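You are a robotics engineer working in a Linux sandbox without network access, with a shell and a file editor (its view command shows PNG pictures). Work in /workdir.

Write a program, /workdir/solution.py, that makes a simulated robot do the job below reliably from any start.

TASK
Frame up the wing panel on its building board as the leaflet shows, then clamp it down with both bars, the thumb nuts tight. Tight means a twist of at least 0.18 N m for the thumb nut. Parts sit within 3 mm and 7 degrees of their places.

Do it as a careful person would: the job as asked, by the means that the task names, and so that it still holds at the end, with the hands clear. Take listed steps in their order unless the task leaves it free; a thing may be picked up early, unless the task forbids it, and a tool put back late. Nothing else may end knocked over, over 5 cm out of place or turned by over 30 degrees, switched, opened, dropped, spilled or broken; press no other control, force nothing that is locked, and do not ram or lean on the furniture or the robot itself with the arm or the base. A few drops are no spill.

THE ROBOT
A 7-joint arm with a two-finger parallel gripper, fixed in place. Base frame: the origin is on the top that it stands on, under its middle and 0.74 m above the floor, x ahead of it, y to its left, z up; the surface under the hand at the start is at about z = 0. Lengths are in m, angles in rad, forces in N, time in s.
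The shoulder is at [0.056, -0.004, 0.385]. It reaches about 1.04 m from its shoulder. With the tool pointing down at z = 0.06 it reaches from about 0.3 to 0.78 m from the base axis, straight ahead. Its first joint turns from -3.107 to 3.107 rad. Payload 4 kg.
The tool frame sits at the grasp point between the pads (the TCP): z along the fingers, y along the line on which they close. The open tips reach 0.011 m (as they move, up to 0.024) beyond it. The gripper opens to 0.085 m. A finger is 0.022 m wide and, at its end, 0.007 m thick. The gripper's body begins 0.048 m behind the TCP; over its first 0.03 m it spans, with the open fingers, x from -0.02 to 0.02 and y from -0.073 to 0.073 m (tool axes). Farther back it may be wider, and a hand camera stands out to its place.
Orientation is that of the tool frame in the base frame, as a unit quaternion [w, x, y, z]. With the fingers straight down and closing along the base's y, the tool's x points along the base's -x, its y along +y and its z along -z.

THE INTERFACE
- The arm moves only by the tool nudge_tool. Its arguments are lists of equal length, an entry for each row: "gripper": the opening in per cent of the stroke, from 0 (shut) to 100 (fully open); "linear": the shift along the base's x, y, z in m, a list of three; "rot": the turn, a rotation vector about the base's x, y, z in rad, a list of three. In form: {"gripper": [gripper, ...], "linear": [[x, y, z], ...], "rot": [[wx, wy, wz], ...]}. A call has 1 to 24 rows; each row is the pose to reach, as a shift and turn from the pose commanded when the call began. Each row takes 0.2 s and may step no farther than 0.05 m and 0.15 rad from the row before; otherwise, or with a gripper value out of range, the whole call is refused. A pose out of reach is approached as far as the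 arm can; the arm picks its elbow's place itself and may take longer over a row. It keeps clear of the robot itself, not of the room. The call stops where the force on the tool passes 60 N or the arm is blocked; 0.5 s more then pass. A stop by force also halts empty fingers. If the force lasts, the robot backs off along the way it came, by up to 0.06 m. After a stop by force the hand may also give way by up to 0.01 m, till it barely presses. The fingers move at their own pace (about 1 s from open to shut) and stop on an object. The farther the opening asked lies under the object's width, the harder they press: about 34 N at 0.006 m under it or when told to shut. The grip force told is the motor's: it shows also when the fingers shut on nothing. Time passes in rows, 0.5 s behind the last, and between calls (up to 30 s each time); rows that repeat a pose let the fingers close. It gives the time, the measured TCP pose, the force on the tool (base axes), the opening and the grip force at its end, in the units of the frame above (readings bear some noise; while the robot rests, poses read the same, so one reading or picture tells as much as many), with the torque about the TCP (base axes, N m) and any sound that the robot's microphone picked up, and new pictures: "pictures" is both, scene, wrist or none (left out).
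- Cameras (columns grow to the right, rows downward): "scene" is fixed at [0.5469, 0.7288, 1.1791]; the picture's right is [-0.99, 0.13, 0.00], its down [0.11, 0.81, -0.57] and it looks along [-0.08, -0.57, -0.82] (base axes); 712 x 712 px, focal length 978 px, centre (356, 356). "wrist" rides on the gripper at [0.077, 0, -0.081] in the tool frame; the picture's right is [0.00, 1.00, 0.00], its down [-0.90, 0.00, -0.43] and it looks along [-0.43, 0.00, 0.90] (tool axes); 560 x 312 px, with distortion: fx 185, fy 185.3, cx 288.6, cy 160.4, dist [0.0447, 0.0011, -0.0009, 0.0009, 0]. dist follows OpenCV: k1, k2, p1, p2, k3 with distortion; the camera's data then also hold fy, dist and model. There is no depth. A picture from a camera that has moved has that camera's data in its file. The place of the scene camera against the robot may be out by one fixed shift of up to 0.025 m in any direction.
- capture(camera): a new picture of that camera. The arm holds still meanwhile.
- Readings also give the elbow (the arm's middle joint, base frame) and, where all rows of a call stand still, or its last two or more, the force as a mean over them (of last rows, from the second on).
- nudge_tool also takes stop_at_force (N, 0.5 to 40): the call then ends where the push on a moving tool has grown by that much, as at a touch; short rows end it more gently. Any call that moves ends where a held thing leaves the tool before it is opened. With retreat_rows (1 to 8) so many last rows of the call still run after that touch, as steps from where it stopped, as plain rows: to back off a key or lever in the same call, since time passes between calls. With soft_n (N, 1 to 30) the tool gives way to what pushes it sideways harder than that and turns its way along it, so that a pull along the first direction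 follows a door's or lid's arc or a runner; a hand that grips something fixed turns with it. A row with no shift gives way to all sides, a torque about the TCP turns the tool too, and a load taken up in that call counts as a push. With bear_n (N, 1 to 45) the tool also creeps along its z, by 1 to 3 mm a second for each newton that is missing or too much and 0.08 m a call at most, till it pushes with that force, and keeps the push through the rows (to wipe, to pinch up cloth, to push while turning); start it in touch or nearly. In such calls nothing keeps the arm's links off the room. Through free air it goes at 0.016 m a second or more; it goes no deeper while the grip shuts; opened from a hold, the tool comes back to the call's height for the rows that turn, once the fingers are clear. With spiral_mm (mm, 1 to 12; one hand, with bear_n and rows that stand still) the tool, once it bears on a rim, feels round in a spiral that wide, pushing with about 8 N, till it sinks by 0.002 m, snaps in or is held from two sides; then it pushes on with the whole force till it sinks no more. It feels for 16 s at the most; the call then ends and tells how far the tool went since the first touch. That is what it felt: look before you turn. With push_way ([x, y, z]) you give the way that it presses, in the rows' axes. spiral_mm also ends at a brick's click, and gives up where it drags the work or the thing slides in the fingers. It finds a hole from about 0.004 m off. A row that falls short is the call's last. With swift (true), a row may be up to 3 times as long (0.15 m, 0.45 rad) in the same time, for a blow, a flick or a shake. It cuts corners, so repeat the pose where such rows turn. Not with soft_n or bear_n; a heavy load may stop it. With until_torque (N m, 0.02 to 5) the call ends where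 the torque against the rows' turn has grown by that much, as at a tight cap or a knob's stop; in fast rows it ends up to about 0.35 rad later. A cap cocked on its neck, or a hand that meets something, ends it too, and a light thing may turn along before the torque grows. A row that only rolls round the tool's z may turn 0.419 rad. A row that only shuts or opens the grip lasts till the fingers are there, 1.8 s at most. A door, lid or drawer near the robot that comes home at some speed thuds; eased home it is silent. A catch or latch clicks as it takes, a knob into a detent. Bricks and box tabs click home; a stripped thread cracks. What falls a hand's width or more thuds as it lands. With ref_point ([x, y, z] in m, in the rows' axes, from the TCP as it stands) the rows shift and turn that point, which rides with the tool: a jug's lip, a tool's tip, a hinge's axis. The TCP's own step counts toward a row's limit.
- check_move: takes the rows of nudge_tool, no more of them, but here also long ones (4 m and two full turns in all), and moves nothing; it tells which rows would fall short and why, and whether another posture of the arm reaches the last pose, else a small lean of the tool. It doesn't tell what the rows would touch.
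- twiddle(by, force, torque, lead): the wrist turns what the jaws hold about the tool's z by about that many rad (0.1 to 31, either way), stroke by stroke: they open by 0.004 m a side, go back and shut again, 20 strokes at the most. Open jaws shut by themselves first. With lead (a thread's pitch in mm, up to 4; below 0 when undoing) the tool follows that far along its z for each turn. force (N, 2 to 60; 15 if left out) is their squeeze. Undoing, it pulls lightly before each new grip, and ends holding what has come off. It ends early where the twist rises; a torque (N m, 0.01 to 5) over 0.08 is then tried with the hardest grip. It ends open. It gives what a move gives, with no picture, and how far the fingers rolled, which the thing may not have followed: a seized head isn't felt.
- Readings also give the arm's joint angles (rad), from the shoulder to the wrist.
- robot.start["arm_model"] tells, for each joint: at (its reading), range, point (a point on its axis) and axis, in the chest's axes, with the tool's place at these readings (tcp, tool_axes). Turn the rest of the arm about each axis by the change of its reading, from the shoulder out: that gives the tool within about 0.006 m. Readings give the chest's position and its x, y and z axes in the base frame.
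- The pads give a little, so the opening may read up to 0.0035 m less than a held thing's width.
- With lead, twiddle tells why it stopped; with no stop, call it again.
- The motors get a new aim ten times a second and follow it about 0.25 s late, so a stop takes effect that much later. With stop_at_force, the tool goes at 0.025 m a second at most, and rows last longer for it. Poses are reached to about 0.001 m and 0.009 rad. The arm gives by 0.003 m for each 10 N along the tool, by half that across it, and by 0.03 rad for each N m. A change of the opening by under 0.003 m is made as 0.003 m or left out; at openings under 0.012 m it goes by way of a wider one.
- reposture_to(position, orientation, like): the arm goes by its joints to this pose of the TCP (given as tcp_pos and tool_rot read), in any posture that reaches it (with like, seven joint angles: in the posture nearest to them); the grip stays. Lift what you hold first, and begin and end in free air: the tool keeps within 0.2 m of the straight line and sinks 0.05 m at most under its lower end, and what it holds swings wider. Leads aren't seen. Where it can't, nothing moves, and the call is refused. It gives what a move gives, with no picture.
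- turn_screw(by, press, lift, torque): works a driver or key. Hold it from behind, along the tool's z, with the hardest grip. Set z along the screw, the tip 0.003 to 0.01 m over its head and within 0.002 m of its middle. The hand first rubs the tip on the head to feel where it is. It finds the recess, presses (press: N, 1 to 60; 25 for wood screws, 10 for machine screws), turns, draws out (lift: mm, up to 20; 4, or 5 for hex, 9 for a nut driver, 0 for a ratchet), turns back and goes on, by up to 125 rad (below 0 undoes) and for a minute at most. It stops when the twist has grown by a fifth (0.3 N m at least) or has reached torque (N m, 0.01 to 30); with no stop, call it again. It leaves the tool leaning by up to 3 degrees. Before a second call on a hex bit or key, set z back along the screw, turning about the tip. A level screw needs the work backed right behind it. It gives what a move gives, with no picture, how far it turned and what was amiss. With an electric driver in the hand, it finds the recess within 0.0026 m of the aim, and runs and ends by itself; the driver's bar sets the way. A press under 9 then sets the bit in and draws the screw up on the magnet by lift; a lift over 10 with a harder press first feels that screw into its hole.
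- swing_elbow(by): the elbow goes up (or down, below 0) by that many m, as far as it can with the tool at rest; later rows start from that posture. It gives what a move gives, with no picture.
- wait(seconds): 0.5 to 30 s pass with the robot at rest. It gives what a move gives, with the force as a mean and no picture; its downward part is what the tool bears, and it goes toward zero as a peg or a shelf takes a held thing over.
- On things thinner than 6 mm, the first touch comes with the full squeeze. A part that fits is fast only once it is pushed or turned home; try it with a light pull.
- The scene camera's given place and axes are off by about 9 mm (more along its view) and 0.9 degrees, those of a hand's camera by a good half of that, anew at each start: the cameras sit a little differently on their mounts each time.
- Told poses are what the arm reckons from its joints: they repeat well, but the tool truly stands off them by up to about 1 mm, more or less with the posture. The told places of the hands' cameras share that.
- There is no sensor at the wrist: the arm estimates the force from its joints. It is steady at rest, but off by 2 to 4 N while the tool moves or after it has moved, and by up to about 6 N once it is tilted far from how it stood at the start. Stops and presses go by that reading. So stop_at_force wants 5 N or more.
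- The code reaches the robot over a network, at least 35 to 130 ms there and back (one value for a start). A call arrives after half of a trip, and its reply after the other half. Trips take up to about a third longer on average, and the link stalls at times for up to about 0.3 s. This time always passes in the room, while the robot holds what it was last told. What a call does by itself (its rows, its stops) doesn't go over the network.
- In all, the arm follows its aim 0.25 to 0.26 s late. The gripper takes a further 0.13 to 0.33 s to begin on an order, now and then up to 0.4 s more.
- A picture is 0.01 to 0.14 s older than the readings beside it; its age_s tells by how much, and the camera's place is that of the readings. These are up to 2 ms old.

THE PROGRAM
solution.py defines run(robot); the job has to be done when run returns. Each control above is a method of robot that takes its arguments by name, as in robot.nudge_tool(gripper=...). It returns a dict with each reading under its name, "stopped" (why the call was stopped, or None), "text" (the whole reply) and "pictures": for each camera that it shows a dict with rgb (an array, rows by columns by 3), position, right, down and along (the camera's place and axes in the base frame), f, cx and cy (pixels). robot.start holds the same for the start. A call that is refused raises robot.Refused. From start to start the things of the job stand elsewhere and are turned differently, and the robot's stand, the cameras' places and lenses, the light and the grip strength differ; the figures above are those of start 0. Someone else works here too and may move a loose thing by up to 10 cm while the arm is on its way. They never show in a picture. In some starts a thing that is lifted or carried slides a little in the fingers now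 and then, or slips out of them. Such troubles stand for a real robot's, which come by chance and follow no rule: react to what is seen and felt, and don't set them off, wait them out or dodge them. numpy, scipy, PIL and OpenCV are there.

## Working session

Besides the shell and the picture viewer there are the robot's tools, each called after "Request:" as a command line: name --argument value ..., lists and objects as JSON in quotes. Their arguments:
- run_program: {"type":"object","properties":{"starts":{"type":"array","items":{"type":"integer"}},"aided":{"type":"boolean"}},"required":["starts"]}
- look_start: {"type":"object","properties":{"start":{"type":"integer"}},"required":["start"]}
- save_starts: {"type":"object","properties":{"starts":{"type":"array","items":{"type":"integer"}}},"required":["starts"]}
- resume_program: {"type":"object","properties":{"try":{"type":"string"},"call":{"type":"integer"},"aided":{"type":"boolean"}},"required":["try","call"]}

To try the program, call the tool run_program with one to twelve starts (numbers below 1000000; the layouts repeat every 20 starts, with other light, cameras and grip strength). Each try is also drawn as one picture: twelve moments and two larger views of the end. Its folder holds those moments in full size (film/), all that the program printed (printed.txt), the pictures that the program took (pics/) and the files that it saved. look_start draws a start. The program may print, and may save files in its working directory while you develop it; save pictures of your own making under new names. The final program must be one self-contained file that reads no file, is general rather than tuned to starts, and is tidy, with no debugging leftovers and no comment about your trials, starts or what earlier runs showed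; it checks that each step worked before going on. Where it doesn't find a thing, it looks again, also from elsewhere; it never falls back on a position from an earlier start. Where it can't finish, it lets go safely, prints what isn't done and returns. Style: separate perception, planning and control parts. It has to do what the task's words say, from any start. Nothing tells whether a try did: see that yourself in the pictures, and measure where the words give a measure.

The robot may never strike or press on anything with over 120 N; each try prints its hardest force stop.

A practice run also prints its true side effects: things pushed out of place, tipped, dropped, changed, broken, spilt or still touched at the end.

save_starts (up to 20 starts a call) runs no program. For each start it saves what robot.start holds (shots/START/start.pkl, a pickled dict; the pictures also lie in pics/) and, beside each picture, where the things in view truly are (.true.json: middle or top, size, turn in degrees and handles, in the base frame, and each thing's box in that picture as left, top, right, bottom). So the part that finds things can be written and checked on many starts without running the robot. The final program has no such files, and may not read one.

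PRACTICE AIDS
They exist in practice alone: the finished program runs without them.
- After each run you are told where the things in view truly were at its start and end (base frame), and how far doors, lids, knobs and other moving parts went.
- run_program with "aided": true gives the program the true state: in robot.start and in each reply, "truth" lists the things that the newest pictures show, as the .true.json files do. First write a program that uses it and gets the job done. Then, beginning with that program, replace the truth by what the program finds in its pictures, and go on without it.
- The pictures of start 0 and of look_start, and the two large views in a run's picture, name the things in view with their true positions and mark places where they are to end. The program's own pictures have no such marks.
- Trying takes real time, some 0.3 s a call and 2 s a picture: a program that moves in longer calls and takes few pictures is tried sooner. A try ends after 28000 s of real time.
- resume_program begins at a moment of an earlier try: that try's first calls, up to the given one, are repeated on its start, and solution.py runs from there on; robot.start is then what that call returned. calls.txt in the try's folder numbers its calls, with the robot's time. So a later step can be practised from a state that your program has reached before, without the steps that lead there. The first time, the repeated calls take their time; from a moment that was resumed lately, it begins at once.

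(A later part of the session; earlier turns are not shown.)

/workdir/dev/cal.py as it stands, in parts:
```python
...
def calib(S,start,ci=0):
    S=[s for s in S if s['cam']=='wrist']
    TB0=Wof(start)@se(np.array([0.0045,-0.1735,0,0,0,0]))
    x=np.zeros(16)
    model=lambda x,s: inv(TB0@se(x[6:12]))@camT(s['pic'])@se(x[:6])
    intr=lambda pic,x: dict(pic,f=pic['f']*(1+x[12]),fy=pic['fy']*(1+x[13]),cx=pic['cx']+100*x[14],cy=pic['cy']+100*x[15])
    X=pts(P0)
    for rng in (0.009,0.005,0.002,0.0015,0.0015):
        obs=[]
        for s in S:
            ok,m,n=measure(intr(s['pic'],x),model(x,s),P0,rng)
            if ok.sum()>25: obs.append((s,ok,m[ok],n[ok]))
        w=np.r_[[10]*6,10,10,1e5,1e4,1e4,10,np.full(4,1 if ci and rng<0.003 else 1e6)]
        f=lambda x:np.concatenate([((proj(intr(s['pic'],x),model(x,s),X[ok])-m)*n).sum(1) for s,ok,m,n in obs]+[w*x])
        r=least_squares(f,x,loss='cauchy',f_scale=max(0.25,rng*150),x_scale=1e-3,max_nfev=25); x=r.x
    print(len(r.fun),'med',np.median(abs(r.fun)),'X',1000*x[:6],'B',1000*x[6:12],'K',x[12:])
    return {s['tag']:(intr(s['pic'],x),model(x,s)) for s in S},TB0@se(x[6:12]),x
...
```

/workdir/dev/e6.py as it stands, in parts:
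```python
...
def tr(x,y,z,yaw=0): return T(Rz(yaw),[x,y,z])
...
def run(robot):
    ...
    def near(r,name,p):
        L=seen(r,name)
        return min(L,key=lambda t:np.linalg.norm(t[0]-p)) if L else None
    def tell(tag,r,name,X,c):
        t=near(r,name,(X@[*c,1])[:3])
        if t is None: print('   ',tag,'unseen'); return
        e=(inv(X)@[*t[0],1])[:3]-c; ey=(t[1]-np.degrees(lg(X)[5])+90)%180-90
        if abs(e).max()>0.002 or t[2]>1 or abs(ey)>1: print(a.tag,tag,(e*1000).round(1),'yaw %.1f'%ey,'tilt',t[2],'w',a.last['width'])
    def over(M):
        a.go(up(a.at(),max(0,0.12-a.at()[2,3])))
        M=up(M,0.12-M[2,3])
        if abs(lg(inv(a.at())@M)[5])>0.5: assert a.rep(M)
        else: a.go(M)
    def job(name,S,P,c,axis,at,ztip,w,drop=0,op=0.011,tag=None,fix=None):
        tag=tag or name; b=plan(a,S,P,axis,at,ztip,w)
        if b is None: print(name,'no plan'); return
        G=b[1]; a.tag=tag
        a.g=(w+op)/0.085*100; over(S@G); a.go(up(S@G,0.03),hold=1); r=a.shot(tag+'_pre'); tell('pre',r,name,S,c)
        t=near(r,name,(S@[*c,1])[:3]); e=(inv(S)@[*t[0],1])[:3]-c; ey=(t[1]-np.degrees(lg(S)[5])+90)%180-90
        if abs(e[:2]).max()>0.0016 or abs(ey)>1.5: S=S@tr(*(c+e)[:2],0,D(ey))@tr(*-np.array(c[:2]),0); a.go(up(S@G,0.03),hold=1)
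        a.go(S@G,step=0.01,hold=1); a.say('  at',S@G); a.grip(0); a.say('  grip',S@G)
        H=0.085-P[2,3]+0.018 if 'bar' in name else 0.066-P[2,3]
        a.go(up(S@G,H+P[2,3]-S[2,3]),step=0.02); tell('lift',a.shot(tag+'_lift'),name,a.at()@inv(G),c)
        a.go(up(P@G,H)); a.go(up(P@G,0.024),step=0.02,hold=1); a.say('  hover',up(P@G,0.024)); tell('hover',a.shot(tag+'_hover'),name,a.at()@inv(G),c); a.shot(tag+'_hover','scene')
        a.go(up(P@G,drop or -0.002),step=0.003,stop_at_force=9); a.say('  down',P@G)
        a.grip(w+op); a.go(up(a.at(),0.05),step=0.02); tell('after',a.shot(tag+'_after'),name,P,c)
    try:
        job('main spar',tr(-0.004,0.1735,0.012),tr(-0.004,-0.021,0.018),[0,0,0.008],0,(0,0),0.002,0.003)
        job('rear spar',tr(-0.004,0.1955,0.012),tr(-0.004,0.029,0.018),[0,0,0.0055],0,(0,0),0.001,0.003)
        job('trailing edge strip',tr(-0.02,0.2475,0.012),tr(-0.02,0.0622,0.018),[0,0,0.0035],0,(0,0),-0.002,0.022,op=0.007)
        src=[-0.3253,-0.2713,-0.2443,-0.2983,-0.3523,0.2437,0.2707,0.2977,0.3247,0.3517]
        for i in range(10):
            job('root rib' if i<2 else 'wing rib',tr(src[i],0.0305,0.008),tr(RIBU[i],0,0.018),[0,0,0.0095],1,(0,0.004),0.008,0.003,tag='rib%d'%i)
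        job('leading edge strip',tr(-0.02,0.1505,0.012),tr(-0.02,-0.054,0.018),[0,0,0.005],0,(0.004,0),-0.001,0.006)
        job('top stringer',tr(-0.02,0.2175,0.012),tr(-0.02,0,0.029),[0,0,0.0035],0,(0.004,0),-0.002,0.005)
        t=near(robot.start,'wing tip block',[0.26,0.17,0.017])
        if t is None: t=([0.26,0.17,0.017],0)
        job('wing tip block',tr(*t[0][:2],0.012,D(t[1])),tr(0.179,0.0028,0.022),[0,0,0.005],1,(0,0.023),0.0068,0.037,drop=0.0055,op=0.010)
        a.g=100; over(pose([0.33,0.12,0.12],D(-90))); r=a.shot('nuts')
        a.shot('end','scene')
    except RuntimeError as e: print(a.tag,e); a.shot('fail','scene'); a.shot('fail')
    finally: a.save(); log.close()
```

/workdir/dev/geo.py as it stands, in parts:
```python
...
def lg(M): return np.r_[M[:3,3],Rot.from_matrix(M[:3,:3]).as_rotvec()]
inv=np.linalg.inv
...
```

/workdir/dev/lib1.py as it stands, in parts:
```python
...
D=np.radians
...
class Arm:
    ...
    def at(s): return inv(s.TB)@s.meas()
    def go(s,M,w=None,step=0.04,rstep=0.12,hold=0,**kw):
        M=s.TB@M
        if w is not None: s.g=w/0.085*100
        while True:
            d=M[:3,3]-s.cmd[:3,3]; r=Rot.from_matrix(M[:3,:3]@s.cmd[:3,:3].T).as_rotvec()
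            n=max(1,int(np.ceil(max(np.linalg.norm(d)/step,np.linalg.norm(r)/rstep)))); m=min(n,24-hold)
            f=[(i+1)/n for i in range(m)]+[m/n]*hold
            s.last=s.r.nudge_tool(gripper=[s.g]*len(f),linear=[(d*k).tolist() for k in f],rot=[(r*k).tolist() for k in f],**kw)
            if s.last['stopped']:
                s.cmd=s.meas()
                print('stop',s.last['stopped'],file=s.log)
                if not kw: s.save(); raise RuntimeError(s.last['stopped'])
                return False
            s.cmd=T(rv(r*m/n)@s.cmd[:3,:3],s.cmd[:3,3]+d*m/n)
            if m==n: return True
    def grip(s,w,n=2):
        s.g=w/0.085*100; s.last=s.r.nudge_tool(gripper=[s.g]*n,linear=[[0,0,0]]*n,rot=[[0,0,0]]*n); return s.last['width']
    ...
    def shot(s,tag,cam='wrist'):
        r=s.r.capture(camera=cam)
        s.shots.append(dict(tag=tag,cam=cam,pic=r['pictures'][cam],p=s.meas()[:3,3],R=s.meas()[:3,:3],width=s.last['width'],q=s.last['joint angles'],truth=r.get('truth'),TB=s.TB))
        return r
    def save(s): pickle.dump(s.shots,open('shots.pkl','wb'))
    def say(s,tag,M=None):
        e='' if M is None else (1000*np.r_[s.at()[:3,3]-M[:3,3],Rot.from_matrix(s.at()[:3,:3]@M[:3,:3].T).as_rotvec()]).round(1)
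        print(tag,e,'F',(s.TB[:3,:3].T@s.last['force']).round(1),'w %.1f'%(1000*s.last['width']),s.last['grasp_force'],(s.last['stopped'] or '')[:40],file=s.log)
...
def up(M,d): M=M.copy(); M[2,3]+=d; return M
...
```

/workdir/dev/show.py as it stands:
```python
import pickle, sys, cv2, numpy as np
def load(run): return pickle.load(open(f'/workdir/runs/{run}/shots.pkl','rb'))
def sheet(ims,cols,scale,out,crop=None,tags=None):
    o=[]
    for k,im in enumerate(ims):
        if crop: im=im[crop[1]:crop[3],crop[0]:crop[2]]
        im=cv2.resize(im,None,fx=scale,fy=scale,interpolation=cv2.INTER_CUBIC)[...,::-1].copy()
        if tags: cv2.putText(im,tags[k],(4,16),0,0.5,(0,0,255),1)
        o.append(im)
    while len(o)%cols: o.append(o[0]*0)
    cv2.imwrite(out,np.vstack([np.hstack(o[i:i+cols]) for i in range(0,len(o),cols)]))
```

Request:
run_program --starts '[0,1,2,3,4,5]' --aided true

```text
start 0: the program crashed; ended at 25 s after 11 calls; force stops 0; side effects: none; picture: runs/010_start0/film.png
truly, at the start (base frame, m): leading edge strip middle [0.496, -0.086, 0.017], turned -135.0 degrees; main spar middle [0.501, -0.114, 0.02], turned -135.0 degrees; rear spar middle [0.517, -0.129, 0.018], turned -135.0 degrees; top stringer middle [0.544, -0.134, 0.016], turned -135.0 degrees; trailing edge strip middle [0.565, -0.155, 0.016], turned -135.0 degrees; root rib middle [0.627, 0.214, 0.018], turned -135.0 degrees; root rib middle [0.589, 0.176, 0.018], turned -135.0 degrees; wing rib middle [0.646, 0.233, 0.018], turned -135.0 degrees; wing rib middle [0.608, 0.195, 0.018], turned -135.0 degrees; wing rib middle [0.57, 0.157, 0.018], turned -135.0 degrees; wing rib middle [0.225, -0.188, 0.018], turned -135.0 degrees; wing rib middle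 [0.206, -0.207, 0.018], turned -135.0 degrees; wing rib middle [0.187, -0.226, 0.018], turned -135.0 degrees; wing rib middle [0.168, -0.246, 0.018], turned -135.0 degrees; wing rib middle [0.149, -0.265, 0.018], turned -135.0 degrees; wing tip block middle [0.311, -0.3, 0.017], turned -135.0 degrees
truly, at the end (base frame, m): leading edge strip middle [0.496, -0.086, 0.017], turned -135.0 degrees; main spar middle [0.501, -0.114, 0.02], turned -135.0 degrees; rear spar middle [0.517, -0.129, 0.018], turned -135.0 degrees; top stringer middle [0.544, -0.134, 0.016], turned -135.0 degrees; trailing edge strip middle [0.565, -0.155, 0.016], turned -135.0 degrees; root rib middle [0.627, 0.214, 0.018], turned -135.0 degrees; root rib middle [0.589, 0.176, 0.018], turned -135.0 degrees; wing rib middle [0.646, 0.233, 0.018], turned -135.0 degrees; wing rib middle [0.608, 0.195, 0.018], turned -135.0 degrees; wing rib middle [0.57, 0.157, 0.018], turned -135.0 degrees; wing rib middle [0.225, -0.188, 0.018], turned -135.0 degrees; wing rib middle [0.206, -0.207, 0.018], turned -135.0 degrees; wing rib middle [0.187, -0.226, 0.018], turned -135.0 degrees; wing rib middle [0.168, -0.246, 0.018], turned -135.0 degrees; wing rib middle [0.149, -0.265, 0.018], turned -135.0 degrees; wing tip block middle [0.311, -0.3, 0.017], turned -135.0 degrees
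1683 med 0.08646610105716575 X [  7.5594   3.6374  16.9821 -12.8358   2.2529  -5.5453] B [-1.1138  0.0916  0.     -0.0004 -0.0006  0.1082] K [ 0. -0. -0.  0.]
Traceback (most recent call last):
  File "solution.py", line 26, in run
    log=open('log.txt','w'); start=int(os.getcwd().split('start')[-1]); a=Arm(robot); a.log=log; calibrate(a,start); y0=np.degrees(lg(a.TB)[5])
                                                                                                 ~~~~~~~~~^^^^^^^^^
  File "/workdir/dev/lib1.py", line 56, in calibrate
    C,TB,x=cal.calib(a.shots[n:],start); assert abs(x[:3]).max()<0.015 and abs(x[6:9]).max()<0.004; a.TB=TB; a.X=se(x[:6]);
                                                ^^^^^^^^^^^^^^^^^^^^^^^^^^^^^^^^^^^^^^^^^^^^^^^^^^
AssertionError

start 1: the program ran to its end; ended at 209 s after 181 calls; force stops 0; side effects: none; picture: runs/010_start1/film.png
truly, at the start (base frame, m): leading edge strip middle [0.496, -0.086, 0.017], turned -135.0 degrees; main spar middle [0.501, -0.114, 0.02], turned -135.0 degrees; rear spar middle [0.517, -0.129, 0.018], turned -135.0 degrees; top stringer middle [0.544, -0.134, 0.016], turned -135.0 degrees; trailing edge strip middle [0.565, -0.155, 0.016], turned -135.0 degrees; root rib middle [0.627, 0.214, 0.018], turned -135.0 degrees; root rib middle [0.589, 0.176, 0.018], turned -135.0 degrees; wing rib middle [0.646, 0.233, 0.018], turned -135.0 degrees; wing rib middle [0.608, 0.195, 0.018], turned -135.0 degrees; wing rib middle [0.57, 0.157, 0.018], turned -135.0 degrees; wing rib middle [0.225, -0.188, 0.018], turned -135.0 degrees; wing rib middle [0.206, -0.207, 0.018], turned -135.0 degrees; wing rib middle [0.187, -0.226, 0.018], turned -135.0 degrees; wing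 rib middle [0.168, -0.246, 0.018], turned -135.0 degrees; wing rib middle [0.149, -0.265, 0.018], turned -135.0 degrees; wing tip block middle [0.311, -0.3, 0.017], turned -135.0 degrees
truly, at the end (base frame, m): leading edge strip middle [0.496, -0.086, 0.017], turned -135.0 degrees; main spar middle [0.364, 0.024, 0.026], turned -135.0 degrees; rear spar middle [0.4, -0.012, 0.024], turned -135.0 degrees; top stringer middle [0.544, -0.134, 0.016], turned -135.0 degrees; trailing edge strip middle [0.434, -0.024, 0.022], turned -135.0 degrees; root rib middle [0.509, 0.138, 0.028], turned -135.0 degrees; root rib middle [0.482, 0.111, 0.028], turned -135.0 degrees; wing rib middle [0.401, 0.031, 0.028], turned -135.0 degrees; wing rib middle [0.428, 0.057, 0.028], turned -135.0 degrees; wing rib middle [0.455, 0.084, 0.028], turned -135.0 degrees; wing rib middle [0.374, 0.004, 0.028], turned -135.0 degrees; wing rib middle [0.348, -0.023, 0.028], turned -135.0 degrees; wing rib middle [0.186, -0.226, 0.018], turned -135.0 degrees; wing rib middle [0.168, -0.246, 0.018], turned -135.0 degrees; wing rib middle [0.149, -0.265, 0.018], turned -135.0 degrees; wing tip block middle [0.311, -0.3, 0.017], turned -135.0 degrees
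1707 med 0.08916672577032606 X [ 5.6539 -0.3984  5.8544 -5.0136  2.5079  1.3299] B [-1.7082  1.1866 -0.      0.0027  0.0051  1.4451] K [ 0.  0. -0. -0.]
rib4 after [ 0.4 -0.9  1.5] yaw -0.1 tilt 5 w 0.0139
rib7 stopped in row 3: the held thing left the tool; the commanded pose is now the measured one

start 2: the program ran to its end; ended at 230 s after 199 calls; force stops 0; side effects: none; picture: runs/010_start2/film.png
truly, at the start (base frame, m): leading edge strip middle [0.567, -0.016, 0.017], turned -135.0 degrees; main spar middle [0.572, -0.043, 0.02], turned -135.0 degrees; rear spar middle [0.583, -0.064, 0.018], turned -135.0 degrees; top stringer middle [0.614, -0.063, 0.016], turned -135.0 degrees; trailing edge strip middle [0.636, -0.084, 0.016], turned -135.0 degrees; root rib middle [0.698, 0.285, 0.018], turned -135.0 degrees; root rib middle [0.66, 0.247, 0.018], turned -135.0 degrees; wing rib middle [0.717, 0.304, 0.018], turned -135.0 degrees; wing rib middle [0.679, 0.266, 0.018], turned -135.0 degrees; wing rib middle [0.641, 0.228, 0.018], turned -135.0 degrees; wing rib middle [0.296, -0.118, 0.018], turned -135.0 degrees; wing rib middle [0.277, -0.137, 0.018], turned -135.0 degrees; wing rib middle [0.258, -0.156, 0.018], turned -135.0 degrees; wing rib middle [0.238, -0.175, 0.018], turned -135.0 degrees; wing rib middle [0.219, -0.194, 0.018], turned -135.0 degrees; wing tip block middle [0.388, -0.224, 0.017], turned -139.0 degrees
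truly, at the end (base frame, m): leading edge strip middle [0.567, -0.016, 0.017], turned -135.0 degrees; main spar middle [0.435, 0.094, 0.026], turned -135.0 degrees; rear spar middle [0.47, 0.059, 0.024], turned -135.0 degrees; top stringer middle [0.614, -0.063, 0.016], turned -135.0 degrees; trailing edge strip middle [0.505, 0.046, 0.022], turned -135.0 degrees; root rib middle [0.579, 0.209, 0.028], turned -135.0 degrees; root rib middle [0.552, 0.182, 0.028], turned -135.0 degrees; wing rib middle [0.472, 0.101, 0.028], turned -135.0 degrees; wing rib middle [0.499, 0.128, 0.028], turned -135.0 degrees; wing rib middle [0.525, 0.155, 0.028], turned -135.0 degrees; wing rib middle [0.445, 0.074, 0.028], turned -135.0 degrees; wing rib middle [0.418, 0.047, 0.028], turned -135.0 degrees; wing rib middle [0.391, 0.02, 0.028], turned -135.0 degrees; wing rib middle [0.301, -0.089, 0.01], turned -135.0 degrees; wing rib middle [0.219, -0.194, 0.018], turned -135.0 degrees; wing tip block middle [0.388, -0.224, 0.017], turned -139.0 degrees
1746 med 0.07141804730154389 X [ 0.1894 -1.6925  3.0626  2.1407  0.891  -1.3223] B [-1.0352 -0.0934 -0.     -0.0021  0.0172  1.1178] K [ 0. -0. -0. -0.]
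rear spar pre [7.8 0.7 0.5] yaw -0.1 tilt 0 w 0.0139
rib8 stopped in row 6: the held thing left the tool; the commanded pose is now the measured one

start 3: the program ran to its end; ended at 327 s after 271 calls; force stops 0; side effects: none; picture: runs/010_start3/film.png
truly, at the start (base frame, m): leading edge strip middle [0.412, 0.19, 0.017], turned -90.0 degrees; main spar middle [0.435, 0.174, 0.02], turned -90.0 degrees; rear spar middle [0.457, 0.174, 0.018], turned -90.0 degrees; top stringer middle [0.479, 0.19, 0.016], turned -90.0 degrees; trailing edge strip middle [0.509, 0.19, 0.016], turned -90.0 degrees; root rib middle [0.292, 0.495, 0.018], turned -90.0 degrees; root rib middle [0.292, 0.441, 0.018], turned -90.0 degrees; wing rib middle [0.292, 0.522, 0.018], turned -90.0 degrees; wing rib middle [0.292, 0.468, 0.018], turned -90.0 degrees; wing rib middle [0.292, 0.414, 0.018], turned -90.0 degrees; wing rib middle [0.292, -0.074, 0.018], turned -90.0 degrees; wing rib middle [0.292, -0.101, 0.018], turned -90.0 degrees; wing rib middle [0.292, -0.128, 0.018], turned -90.0 degrees; wing rib middle [0.292, -0.155, 0.018], turned -90.0 degrees; wing rib middle [0.292, -0.182, 0.018], turned -90.0 degrees; wing tip block middle [0.431, -0.102, 0.017], turned -90.0 degrees
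truly, at the end (base frame, m): leading edge strip middle [0.208, 0.19, 0.023], turned -90.0 degrees; main spar middle [0.241, 0.174, 0.026], turned -90.0 degrees; rear spar middle [0.291, 0.174, 0.024], turned -90.0 degrees; top stringer middle [0.262, 0.19, 0.033], turned -90.0 degrees; trailing edge strip middle [0.324, 0.19, 0.022], turned -90.0 degrees; root rib middle [0.263, 0.357, 0.028], turned -90.0 degrees; root rib middle [0.263, 0.319, 0.028], turned -90.0 degrees; wing rib middle [0.263, 0.205, 0.028], turned -90.0 degrees; wing rib middle [0.263, 0.243, 0.028], turned -90.0 degrees; wing rib middle [0.263, 0.281, 0.028], turned -90.0 degrees; wing rib middle [0.263, 0.167, 0.028], turned -90.0 degrees; wing rib middle [0.263, 0.129, 0.028], turned -90.0 degrees; wing rib middle [0.263, 0.091, 0.028], turned -90.0 degrees; wing rib middle [0.263, 0.053, 0.028], turned -90.0 degrees; wing rib middle [0.263, 0.015, 0.028], turned -90.0 degrees; wing tip block middle [0.435, -0.07, 0.014], turned -129.0 degrees
1718 med 0.07436361797544117 X [6.1137 1.8384 0.3203 0.4858 0.7805 0.5741] B [-0.007   0.3338 -0.      0.0004 -0.0011 -1.3274] K [ 0. -0. -0.  0.]
trailing edge strip after [-0.6 -1.1  2.5] yaw 0.1 tilt 14 w 0.0292
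wing tip block lift [-32.2  -0.3 -61.2] yaw -39.0 tilt 6 w 0.0
wing tip block hover [ 60.1 166.8 -42.9] yaw -39.0 tilt 6 w 0.0
wing tip block after [ 60.3 170.7 -13. ] yaw -38.9 tilt 6 w 0.0471

start 4: the program ran to its end; ended at 328 s after 272 calls; force stops 0; side effects: none; picture: runs/010_start4/film.png
truly, at the start (base frame, m): leading edge strip middle [0.492, -0.091, 0.017], turned -135.0 degrees; main spar middle [0.501, -0.114, 0.02], turned -135.0 degrees; rear spar middle [0.517, -0.129, 0.018], turned -135.0 degrees; top stringer middle [0.544, -0.134, 0.016], turned -135.0 degrees; trailing edge strip middle [0.565, -0.155, 0.016], turned -135.0 degrees; root rib middle [0.627, 0.214, 0.018], turned -135.0 degrees; root rib middle [0.589, 0.176, 0.018], turned -135.0 degrees; wing rib middle [0.646, 0.233, 0.018], turned -135.0 degrees; wing rib middle [0.608, 0.195, 0.018], turned -135.0 degrees; wing rib middle [0.57, 0.157, 0.018], turned -135.0 degrees; wing rib middle [0.225, -0.188, 0.018], turned -135.0 degrees; wing rib middle [0.206, -0.207, 0.018], turned -135.0 degrees; wing rib middle [0.187, -0.226, 0.018], turned -135.0 degrees; wing rib middle [0.168, -0.246, 0.018], turned -135.0 degrees; wing rib middle [0.149, -0.265, 0.018], turned -135.0 degrees; wing tip block middle [0.312, -0.3, 0.017], turned -133.0 degrees
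truly, at the end (base frame, m): leading edge strip middle [0.352, 0.058, 0.023], turned -135.0 degrees; main spar middle [0.364, 0.023, 0.026], turned -135.0 degrees; rear spar middle [0.399, -0.012, 0.024], turned -135.0 degrees; top stringer middle [0.391, 0.02, 0.033], turned -135.0 degrees; trailing edge strip middle [0.435, -0.024, 0.022], turned -135.0 degrees; root rib middle [0.509, 0.137, 0.028], turned -135.0 degrees; root rib middle [0.482, 0.11, 0.028], turned -135.0 degrees; wing rib middle [0.401, 0.03, 0.028], turned -135.0 degrees; wing rib middle [0.428, 0.057, 0.028], turned -135.0 degrees; wing rib middle [0.455, 0.084, 0.028], turned -135.0 degrees; wing rib middle [0.374, 0.003, 0.028], turned -135.0 degrees; wing rib middle [0.347, -0.024, 0.028], turned -135.0 degrees; wing rib middle [0.32, -0.051, 0.028], turned -135.0 degrees; wing rib middle [0.294, -0.077, 0.028], turned -135.0 degrees; wing rib middle [0.267, -0.104, 0.028], turned -135.0 degrees; wing tip block middle [0.251, -0.123, 0.027], turned -135.0 degrees
1711 med 0.08875562240526949 X [  0.5247   3.5383 -10.3629  -4.9519  -0.2837  -0.6017] B [-0.9153  0.4866 -0.      0.0017 -0.0032  0.2225] K [ 0. -0. -0. -0.]
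leading edge strip pre [ 6.5 -0.1 -0. ] yaw -0.0 tilt 0 w 0.0167

start 5: the program ran to its end; ended at 323 s after 271 calls; force stops 0; side effects: none; picture: runs/010_start5/film.png
truly, at the start (base frame, m): leading edge strip middle [0.532, -0.051, 0.017], turned -135.0 degrees; main spar middle [0.537, -0.078, 0.02], turned -135.0 degrees; rear spar middle [0.552, -0.094, 0.018], turned -135.0 degrees; top stringer middle [0.579, -0.098, 0.016], turned -135.0 degrees; trailing edge strip middle [0.6, -0.119, 0.016], turned -135.0 degrees; root rib middle [0.663, 0.25, 0.018], turned -135.0 degrees; root rib middle [0.625, 0.211, 0.018], turned -135.0 degrees; wing rib middle [0.682, 0.269, 0.018], turned -135.0 degrees; wing rib middle [0.644, 0.23, 0.018], turned -135.0 degrees; wing rib middle [0.605, 0.192, 0.018], turned -135.0 degrees; wing rib middle [0.26, -0.153, 0.018], turned -135.0 degrees; wing rib middle [0.241, -0.172, 0.018], turned -135.0 degrees; wing rib middle [0.222, -0.191, 0.018], turned -135.0 degrees; wing rib middle [0.203, -0.21, 0.018], turned -135.0 degrees; wing rib middle [0.184, -0.229, 0.018], turned -135.0 degrees; wing tip block middle [0.334, -0.277, 0.017], turned -135.0 degrees
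truly, at the end (base frame, m): leading edge strip middle [0.387, 0.093, 0.023], turned -135.0 degrees; main spar middle [0.4, 0.059, 0.026], turned -135.0 degrees; rear spar middle [0.435, 0.024, 0.024], turned -135.0 degrees; top stringer middle [0.426, 0.055, 0.033], turned -135.0 degrees; trailing edge strip middle [0.47, 0.011, 0.022], turned -135.0 degrees; root rib middle [0.544, 0.173, 0.028], turned -135.0 degrees; root rib middle [0.517, 0.146, 0.028], turned -135.0 degrees; wing rib middle [0.437, 0.066, 0.028], turned -135.0 degrees; wing rib middle [0.464, 0.093, 0.028], turned -135.0 degrees; wing rib middle [0.49, 0.119, 0.028], turned -135.0 degrees; wing rib middle [0.41, 0.039, 0.028], turned -135.0 degrees; wing rib middle [0.383, 0.012, 0.028], turned -135.0 degrees; wing rib middle [0.357, -0.015, 0.028], turned -135.0 degrees; wing rib middle [0.33, -0.042, 0.028], turned -135.0 degrees; wing rib middle [0.303, -0.069, 0.028], turned -135.0 degrees; wing tip block middle [0.287, -0.09, 0.032], turned -135.0 degrees
1720 med 0.10711673439741087 X [ 2.3881 -0.7655 -6.07   -6.1969  2.8908  2.012 ] B [-0.3814  0.9519 -0.      0.0002  0.004   0.6353] K [ 0.  0. -0. -0.]
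wing tip block after [2.1 1.3 5. ] yaw -0.0 tilt 20 w 0.0472
```

```bash
cd /workdir/dev; python -c "
from show import *
o=[];t=[]
for r,tags in (('010_start1',['rib7_pre','fail']),('010_start2',['rib8_lift','fail']),('010_start3',['wing tip block_pre','wing tip block_lift']),('010_start3',['trailing edge strip_hover','trailing edge strip_after'])):
    S=load(r)
    for s in S:
        if s['tag'] in tags and s['cam']=='wrist': o.append(s['pic']['rgb']); t.append(r+s['tag'])
sheet(o,2,1.3,'/workdir/v/a.png',tags=t)
"; tail -5 ../runs/010_start1/log.txt; tail -5 ../runs/010_start2/log.txt;  tail -6 ../runs/010_start3/log.txt; grep -n "down" ../runs/010_start3/log.txt | head -3;  grep -n "down" ../runs/010_start1/log.txt | sed -n 8p; tail -4 ../runs/010_start1/calls.txt | cut -c1-300;  tail -4 ../runs/010_start2/calls.txt | cut -c1-300
```

```text
stop stopped in row 9: the force on the tool changed by as much as was asked; the commanded pose now lies on the row's line, as far along as the tool got
  down [-0.4  0.4  0.1 -4.5  0.3 -1.9] F [0.5 0.1 1.1] w 2.8 30.3 stopped in row 9: the force on the tool 
  at [ 0.3 -0.7 -0.   1.8  0.8 -0.1] F [ 0.8 -0.8 -2.2] w 13.9 0.1 
  grip [ 0.6 -0.7 -0.   0.8 -1.9 -0.1] F [ 1.3 -0.6 -1.3] w 2.8 30.5 
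stop stopped in row 3: the held thing left the tool; the commanded pose is now the measured one
  hover [ 0.1  0.1  0.3 -3.4  2.9 -1.6] F [0.1 0.8 1.8] w 2.8 37.2 
  down [-0.3  0.4 -0.5 -5.2  2.2 -1.6] F [ 1.3 -0.4  2.6] w 2.8 37.5 
  at [ 0.5 -0.1  0.5  1.7  2.1 -1.7] F [ 0.4  0.9 -0.8] w 13.9 0.0 
  grip [ 0.4 -0.1  0.6  0.9  3.9 -1.7] F [-0.3  0.6 -0.3] w 2.8 37.2 
stop stopped in row 6: the held thing left the tool; the commanded pose is now the measured one
stop stopped in row 9: the force on the tool changed by as much as was asked; the commanded pose now lies on the row's line, as far along as the tool got
  down [-0.2  0.7 -0.1  1.4 -1.4  1.3] F [ 0.2 -0.6  1.1] w 4.8 33.6 stopped in row 9: the force on the tool 
  at [ 0.  -0.3 -0.5 -0.8  1.9 -2.1] F [ 0.2 -0.6  0.7] w 46.7 0.0 
  grip [ 0.9  3.7  4.4 11.2  2.  -0.1] F [-0.2 -0.5 -0.1] w 0.0 28.2 stopped in row 2: the held thing left th
  hover [ 0.5  3.   4.4 11.2  2.   1.2] F [-1.2 -0.8  0. ] w 0.0 28.3 
  down [ 0.7  3.4  9.8 11.2  2.   1.2] F [-0.6 -0.8 -0.5] w 0.0 28.3 
5:  down [ 0.3  0.2 -0.  -0.   1.2  1.3] F [ 0.  -0.6  1.2] w 2.8 31.5 stopped in row 9: the force on the tool 
10:  down [ 0.4  0.4  0.9  5.7  5.7 -4.3] F [-0.1 -1.7 -0.3] w 2.8 32.1 stopped in row 9: the force on the tool 
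15:  down [-0.9 -0.2  5.1 -5.7 -2.8  1.3] F [-0.   0.1  0.1] w 21.6 37.1 stopped in row 9: the force on the tool 
32:  down [-0.1 -0.4  1.   1.8  0.8 -1.9] F [ 1.8 -1.6  7. ] w 2.8 30.8 
178 207.0 s nudge_tool
179 208.2 s nudge_tool
180 208.4 s capture
181 208.5 s capture
196 228.1 s capture
197 229.6 s nudge_tool
198 229.8 s capture
199 229.8 s capture
```

View /workdir/v/a.png

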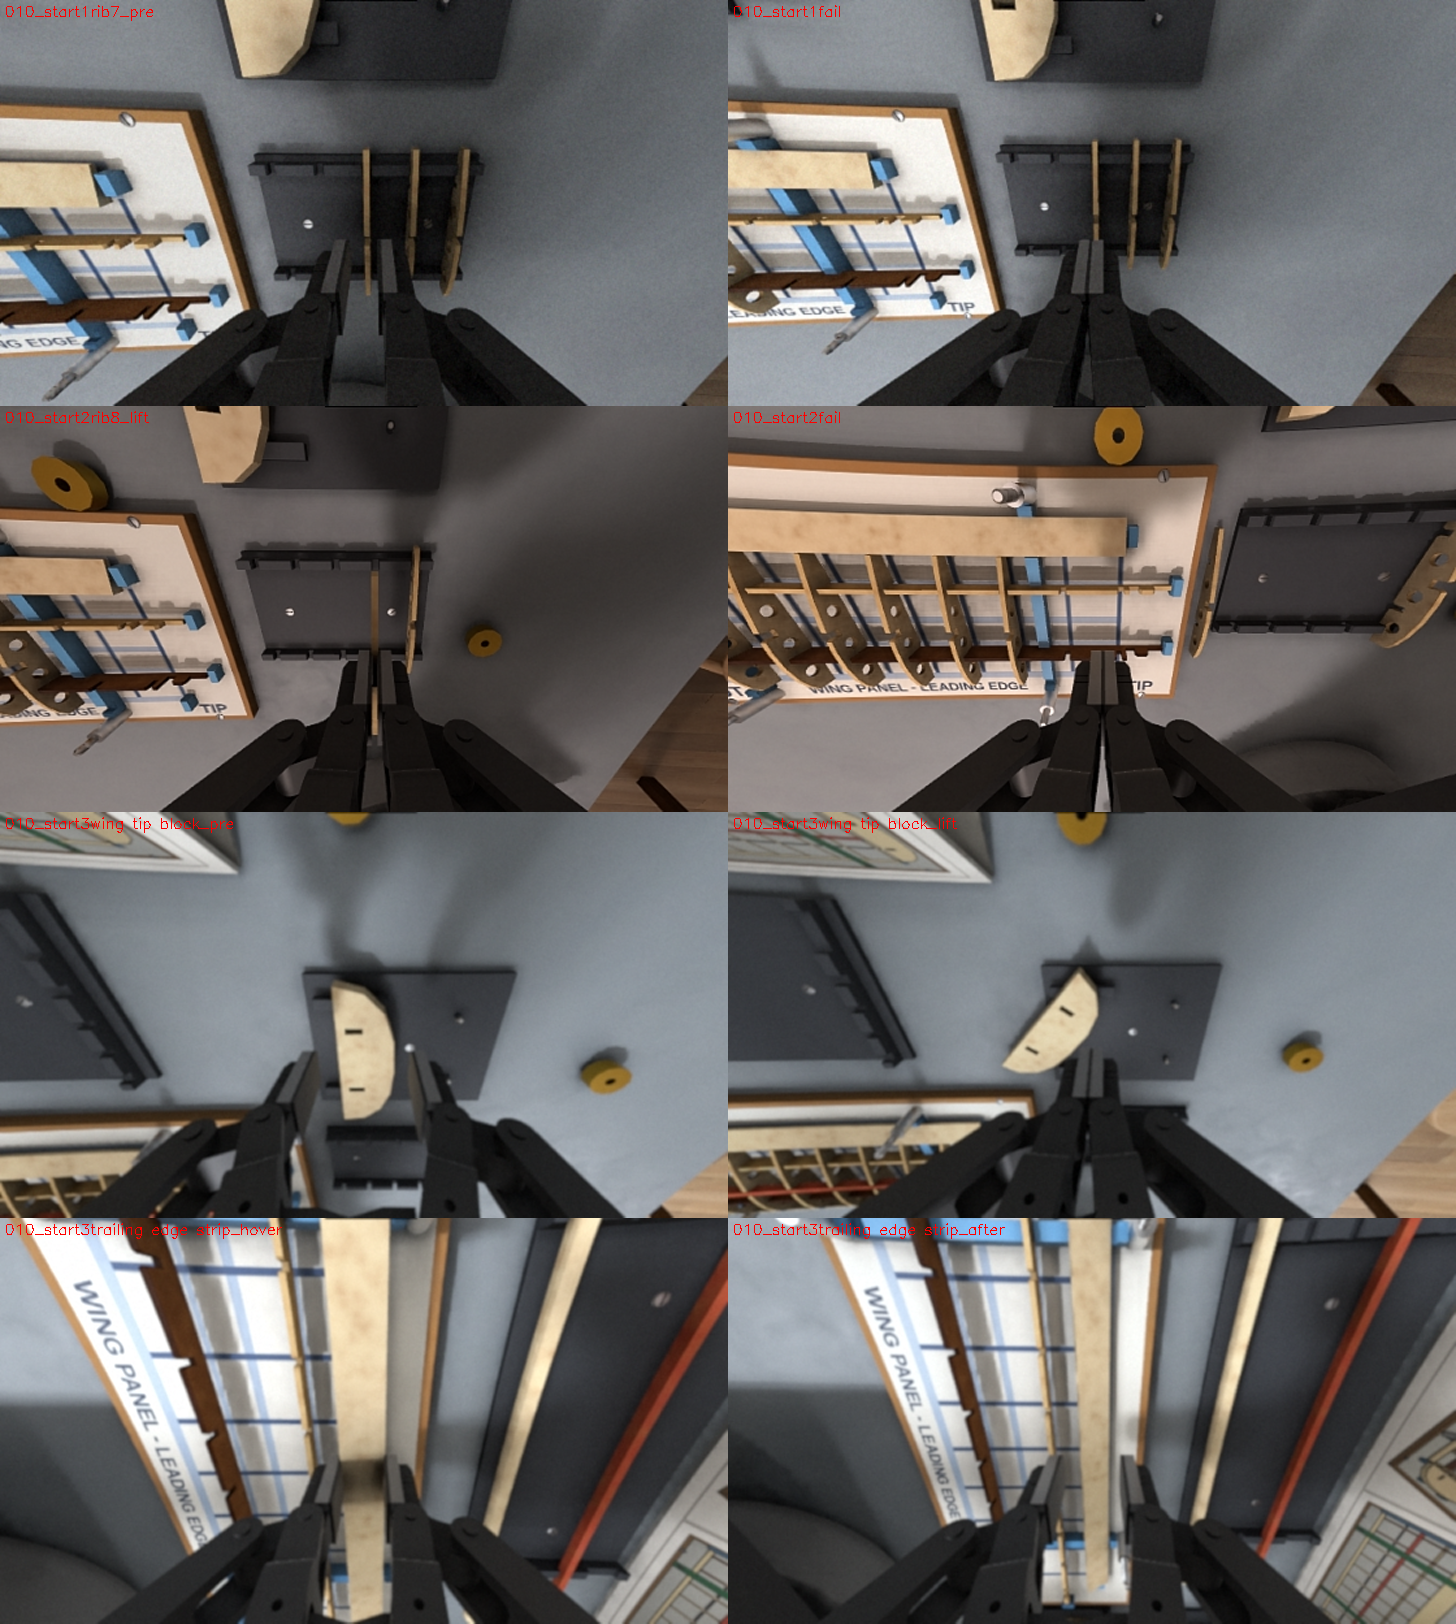

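```bash
cd /workdir/dev; python - <<'EOF'
s=open('lib1.py').read()
s=s.replace("abs(x[:3]).max()<0.015","abs(x[:3]).max()<0.03")
s=s.replace("if not kw: s.save(); raise","if not kw and 'left the tool' not in s.last['stopped']: s.save(); raise")
open('lib1.py','w').write(s)
s=open('cal.py').read()
s=s.replace("    print(len(r.fun)","    if 0: print(len(r.fun)")
open('cal.py','w').write(s)
s=open('e6.py').read()
i=s.index("        a.g=(w+op)/0.085*100"); j=s.index("    try:")
s=s[:i]+'''        a.g=(w+op)/0.085*100; over(S@G); a.go(up(S@G,0.03),hold=1); r=a.shot(tag+'_pre'); tell('pre',r,name,S,c)
        t=near(r,name,(S@[*c,1])[:3]); e=(inv(S)@[*t[0],1])[:3]-c; ey=(t[1]-np.degrees(lg(S)[5])+90)%180-90
        if abs(e[:2]).max()>0.0016 or abs(ey)>1.5: S=S@tr(*(c+e)[:2],0,D(ey))@tr(*-np.array(c[:2]),0); a.go(up(S@G,0.03),hold=1)
        a.go(S@G,step=0.01,hold=1); a.say('  at',S@G); a.grip(0); a.say('  grip',S@G); t0=a.last['time_s']
        H=0.066-P[2,3]
        for k,(M,st) in enumerate(((up(S@G,H+P[2,3]-S[2,3]),0.02),(up(P@G,H),0.04),(up(P@G,0.024),0.02))):
            if not a.go(M,step=st,hold=int(k==2)):
                print(tag,'LOST phase',k,a.last['stopped'][:17],'dt %.1f'%(a.last['time_s']-t0),'at',(a.at()@inv(G))[:3,3].round(3)); robot.wait(seconds=1)
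                a.go(up(a.at(),0.05),w=0.085); r=a.shot(tag+'_lost'); a.shot(tag+'_lost','scene'); t=near(r,name,(a.at()@inv(G))[:3,3]); print('   lies',t[0].round(3),'yaw %.0f'%t[1],'tilt',t[2]); return
            if k==0: tell('lift',a.last,name,a.at()@inv(G),c)
        a.say('  hover',up(P@G,0.024)); tell('hover',a.shot(tag+'_hover'),name,a.at()@inv(G),c)
        a.go(up(P@G,drop or -0.002),step=0.003,stop_at_force=9); a.say('  down',P@G)
        a.grip(w+op); a.go(up(a.at(),0.05),step=0.02); tell('after',a.shot(tag+'_after'),name,P,c)
'''+s[j:]
s=s.replace("1,(0,0.023),0.0068,0.037,drop=0.0055,op=0.010)","1,(0,0.008),0.004,0.037,drop=0.011,op=0.010)")
open('e7.py','w').write(s)
EOF
cp e7.py ../solution.py
```

```text
(no output)
```

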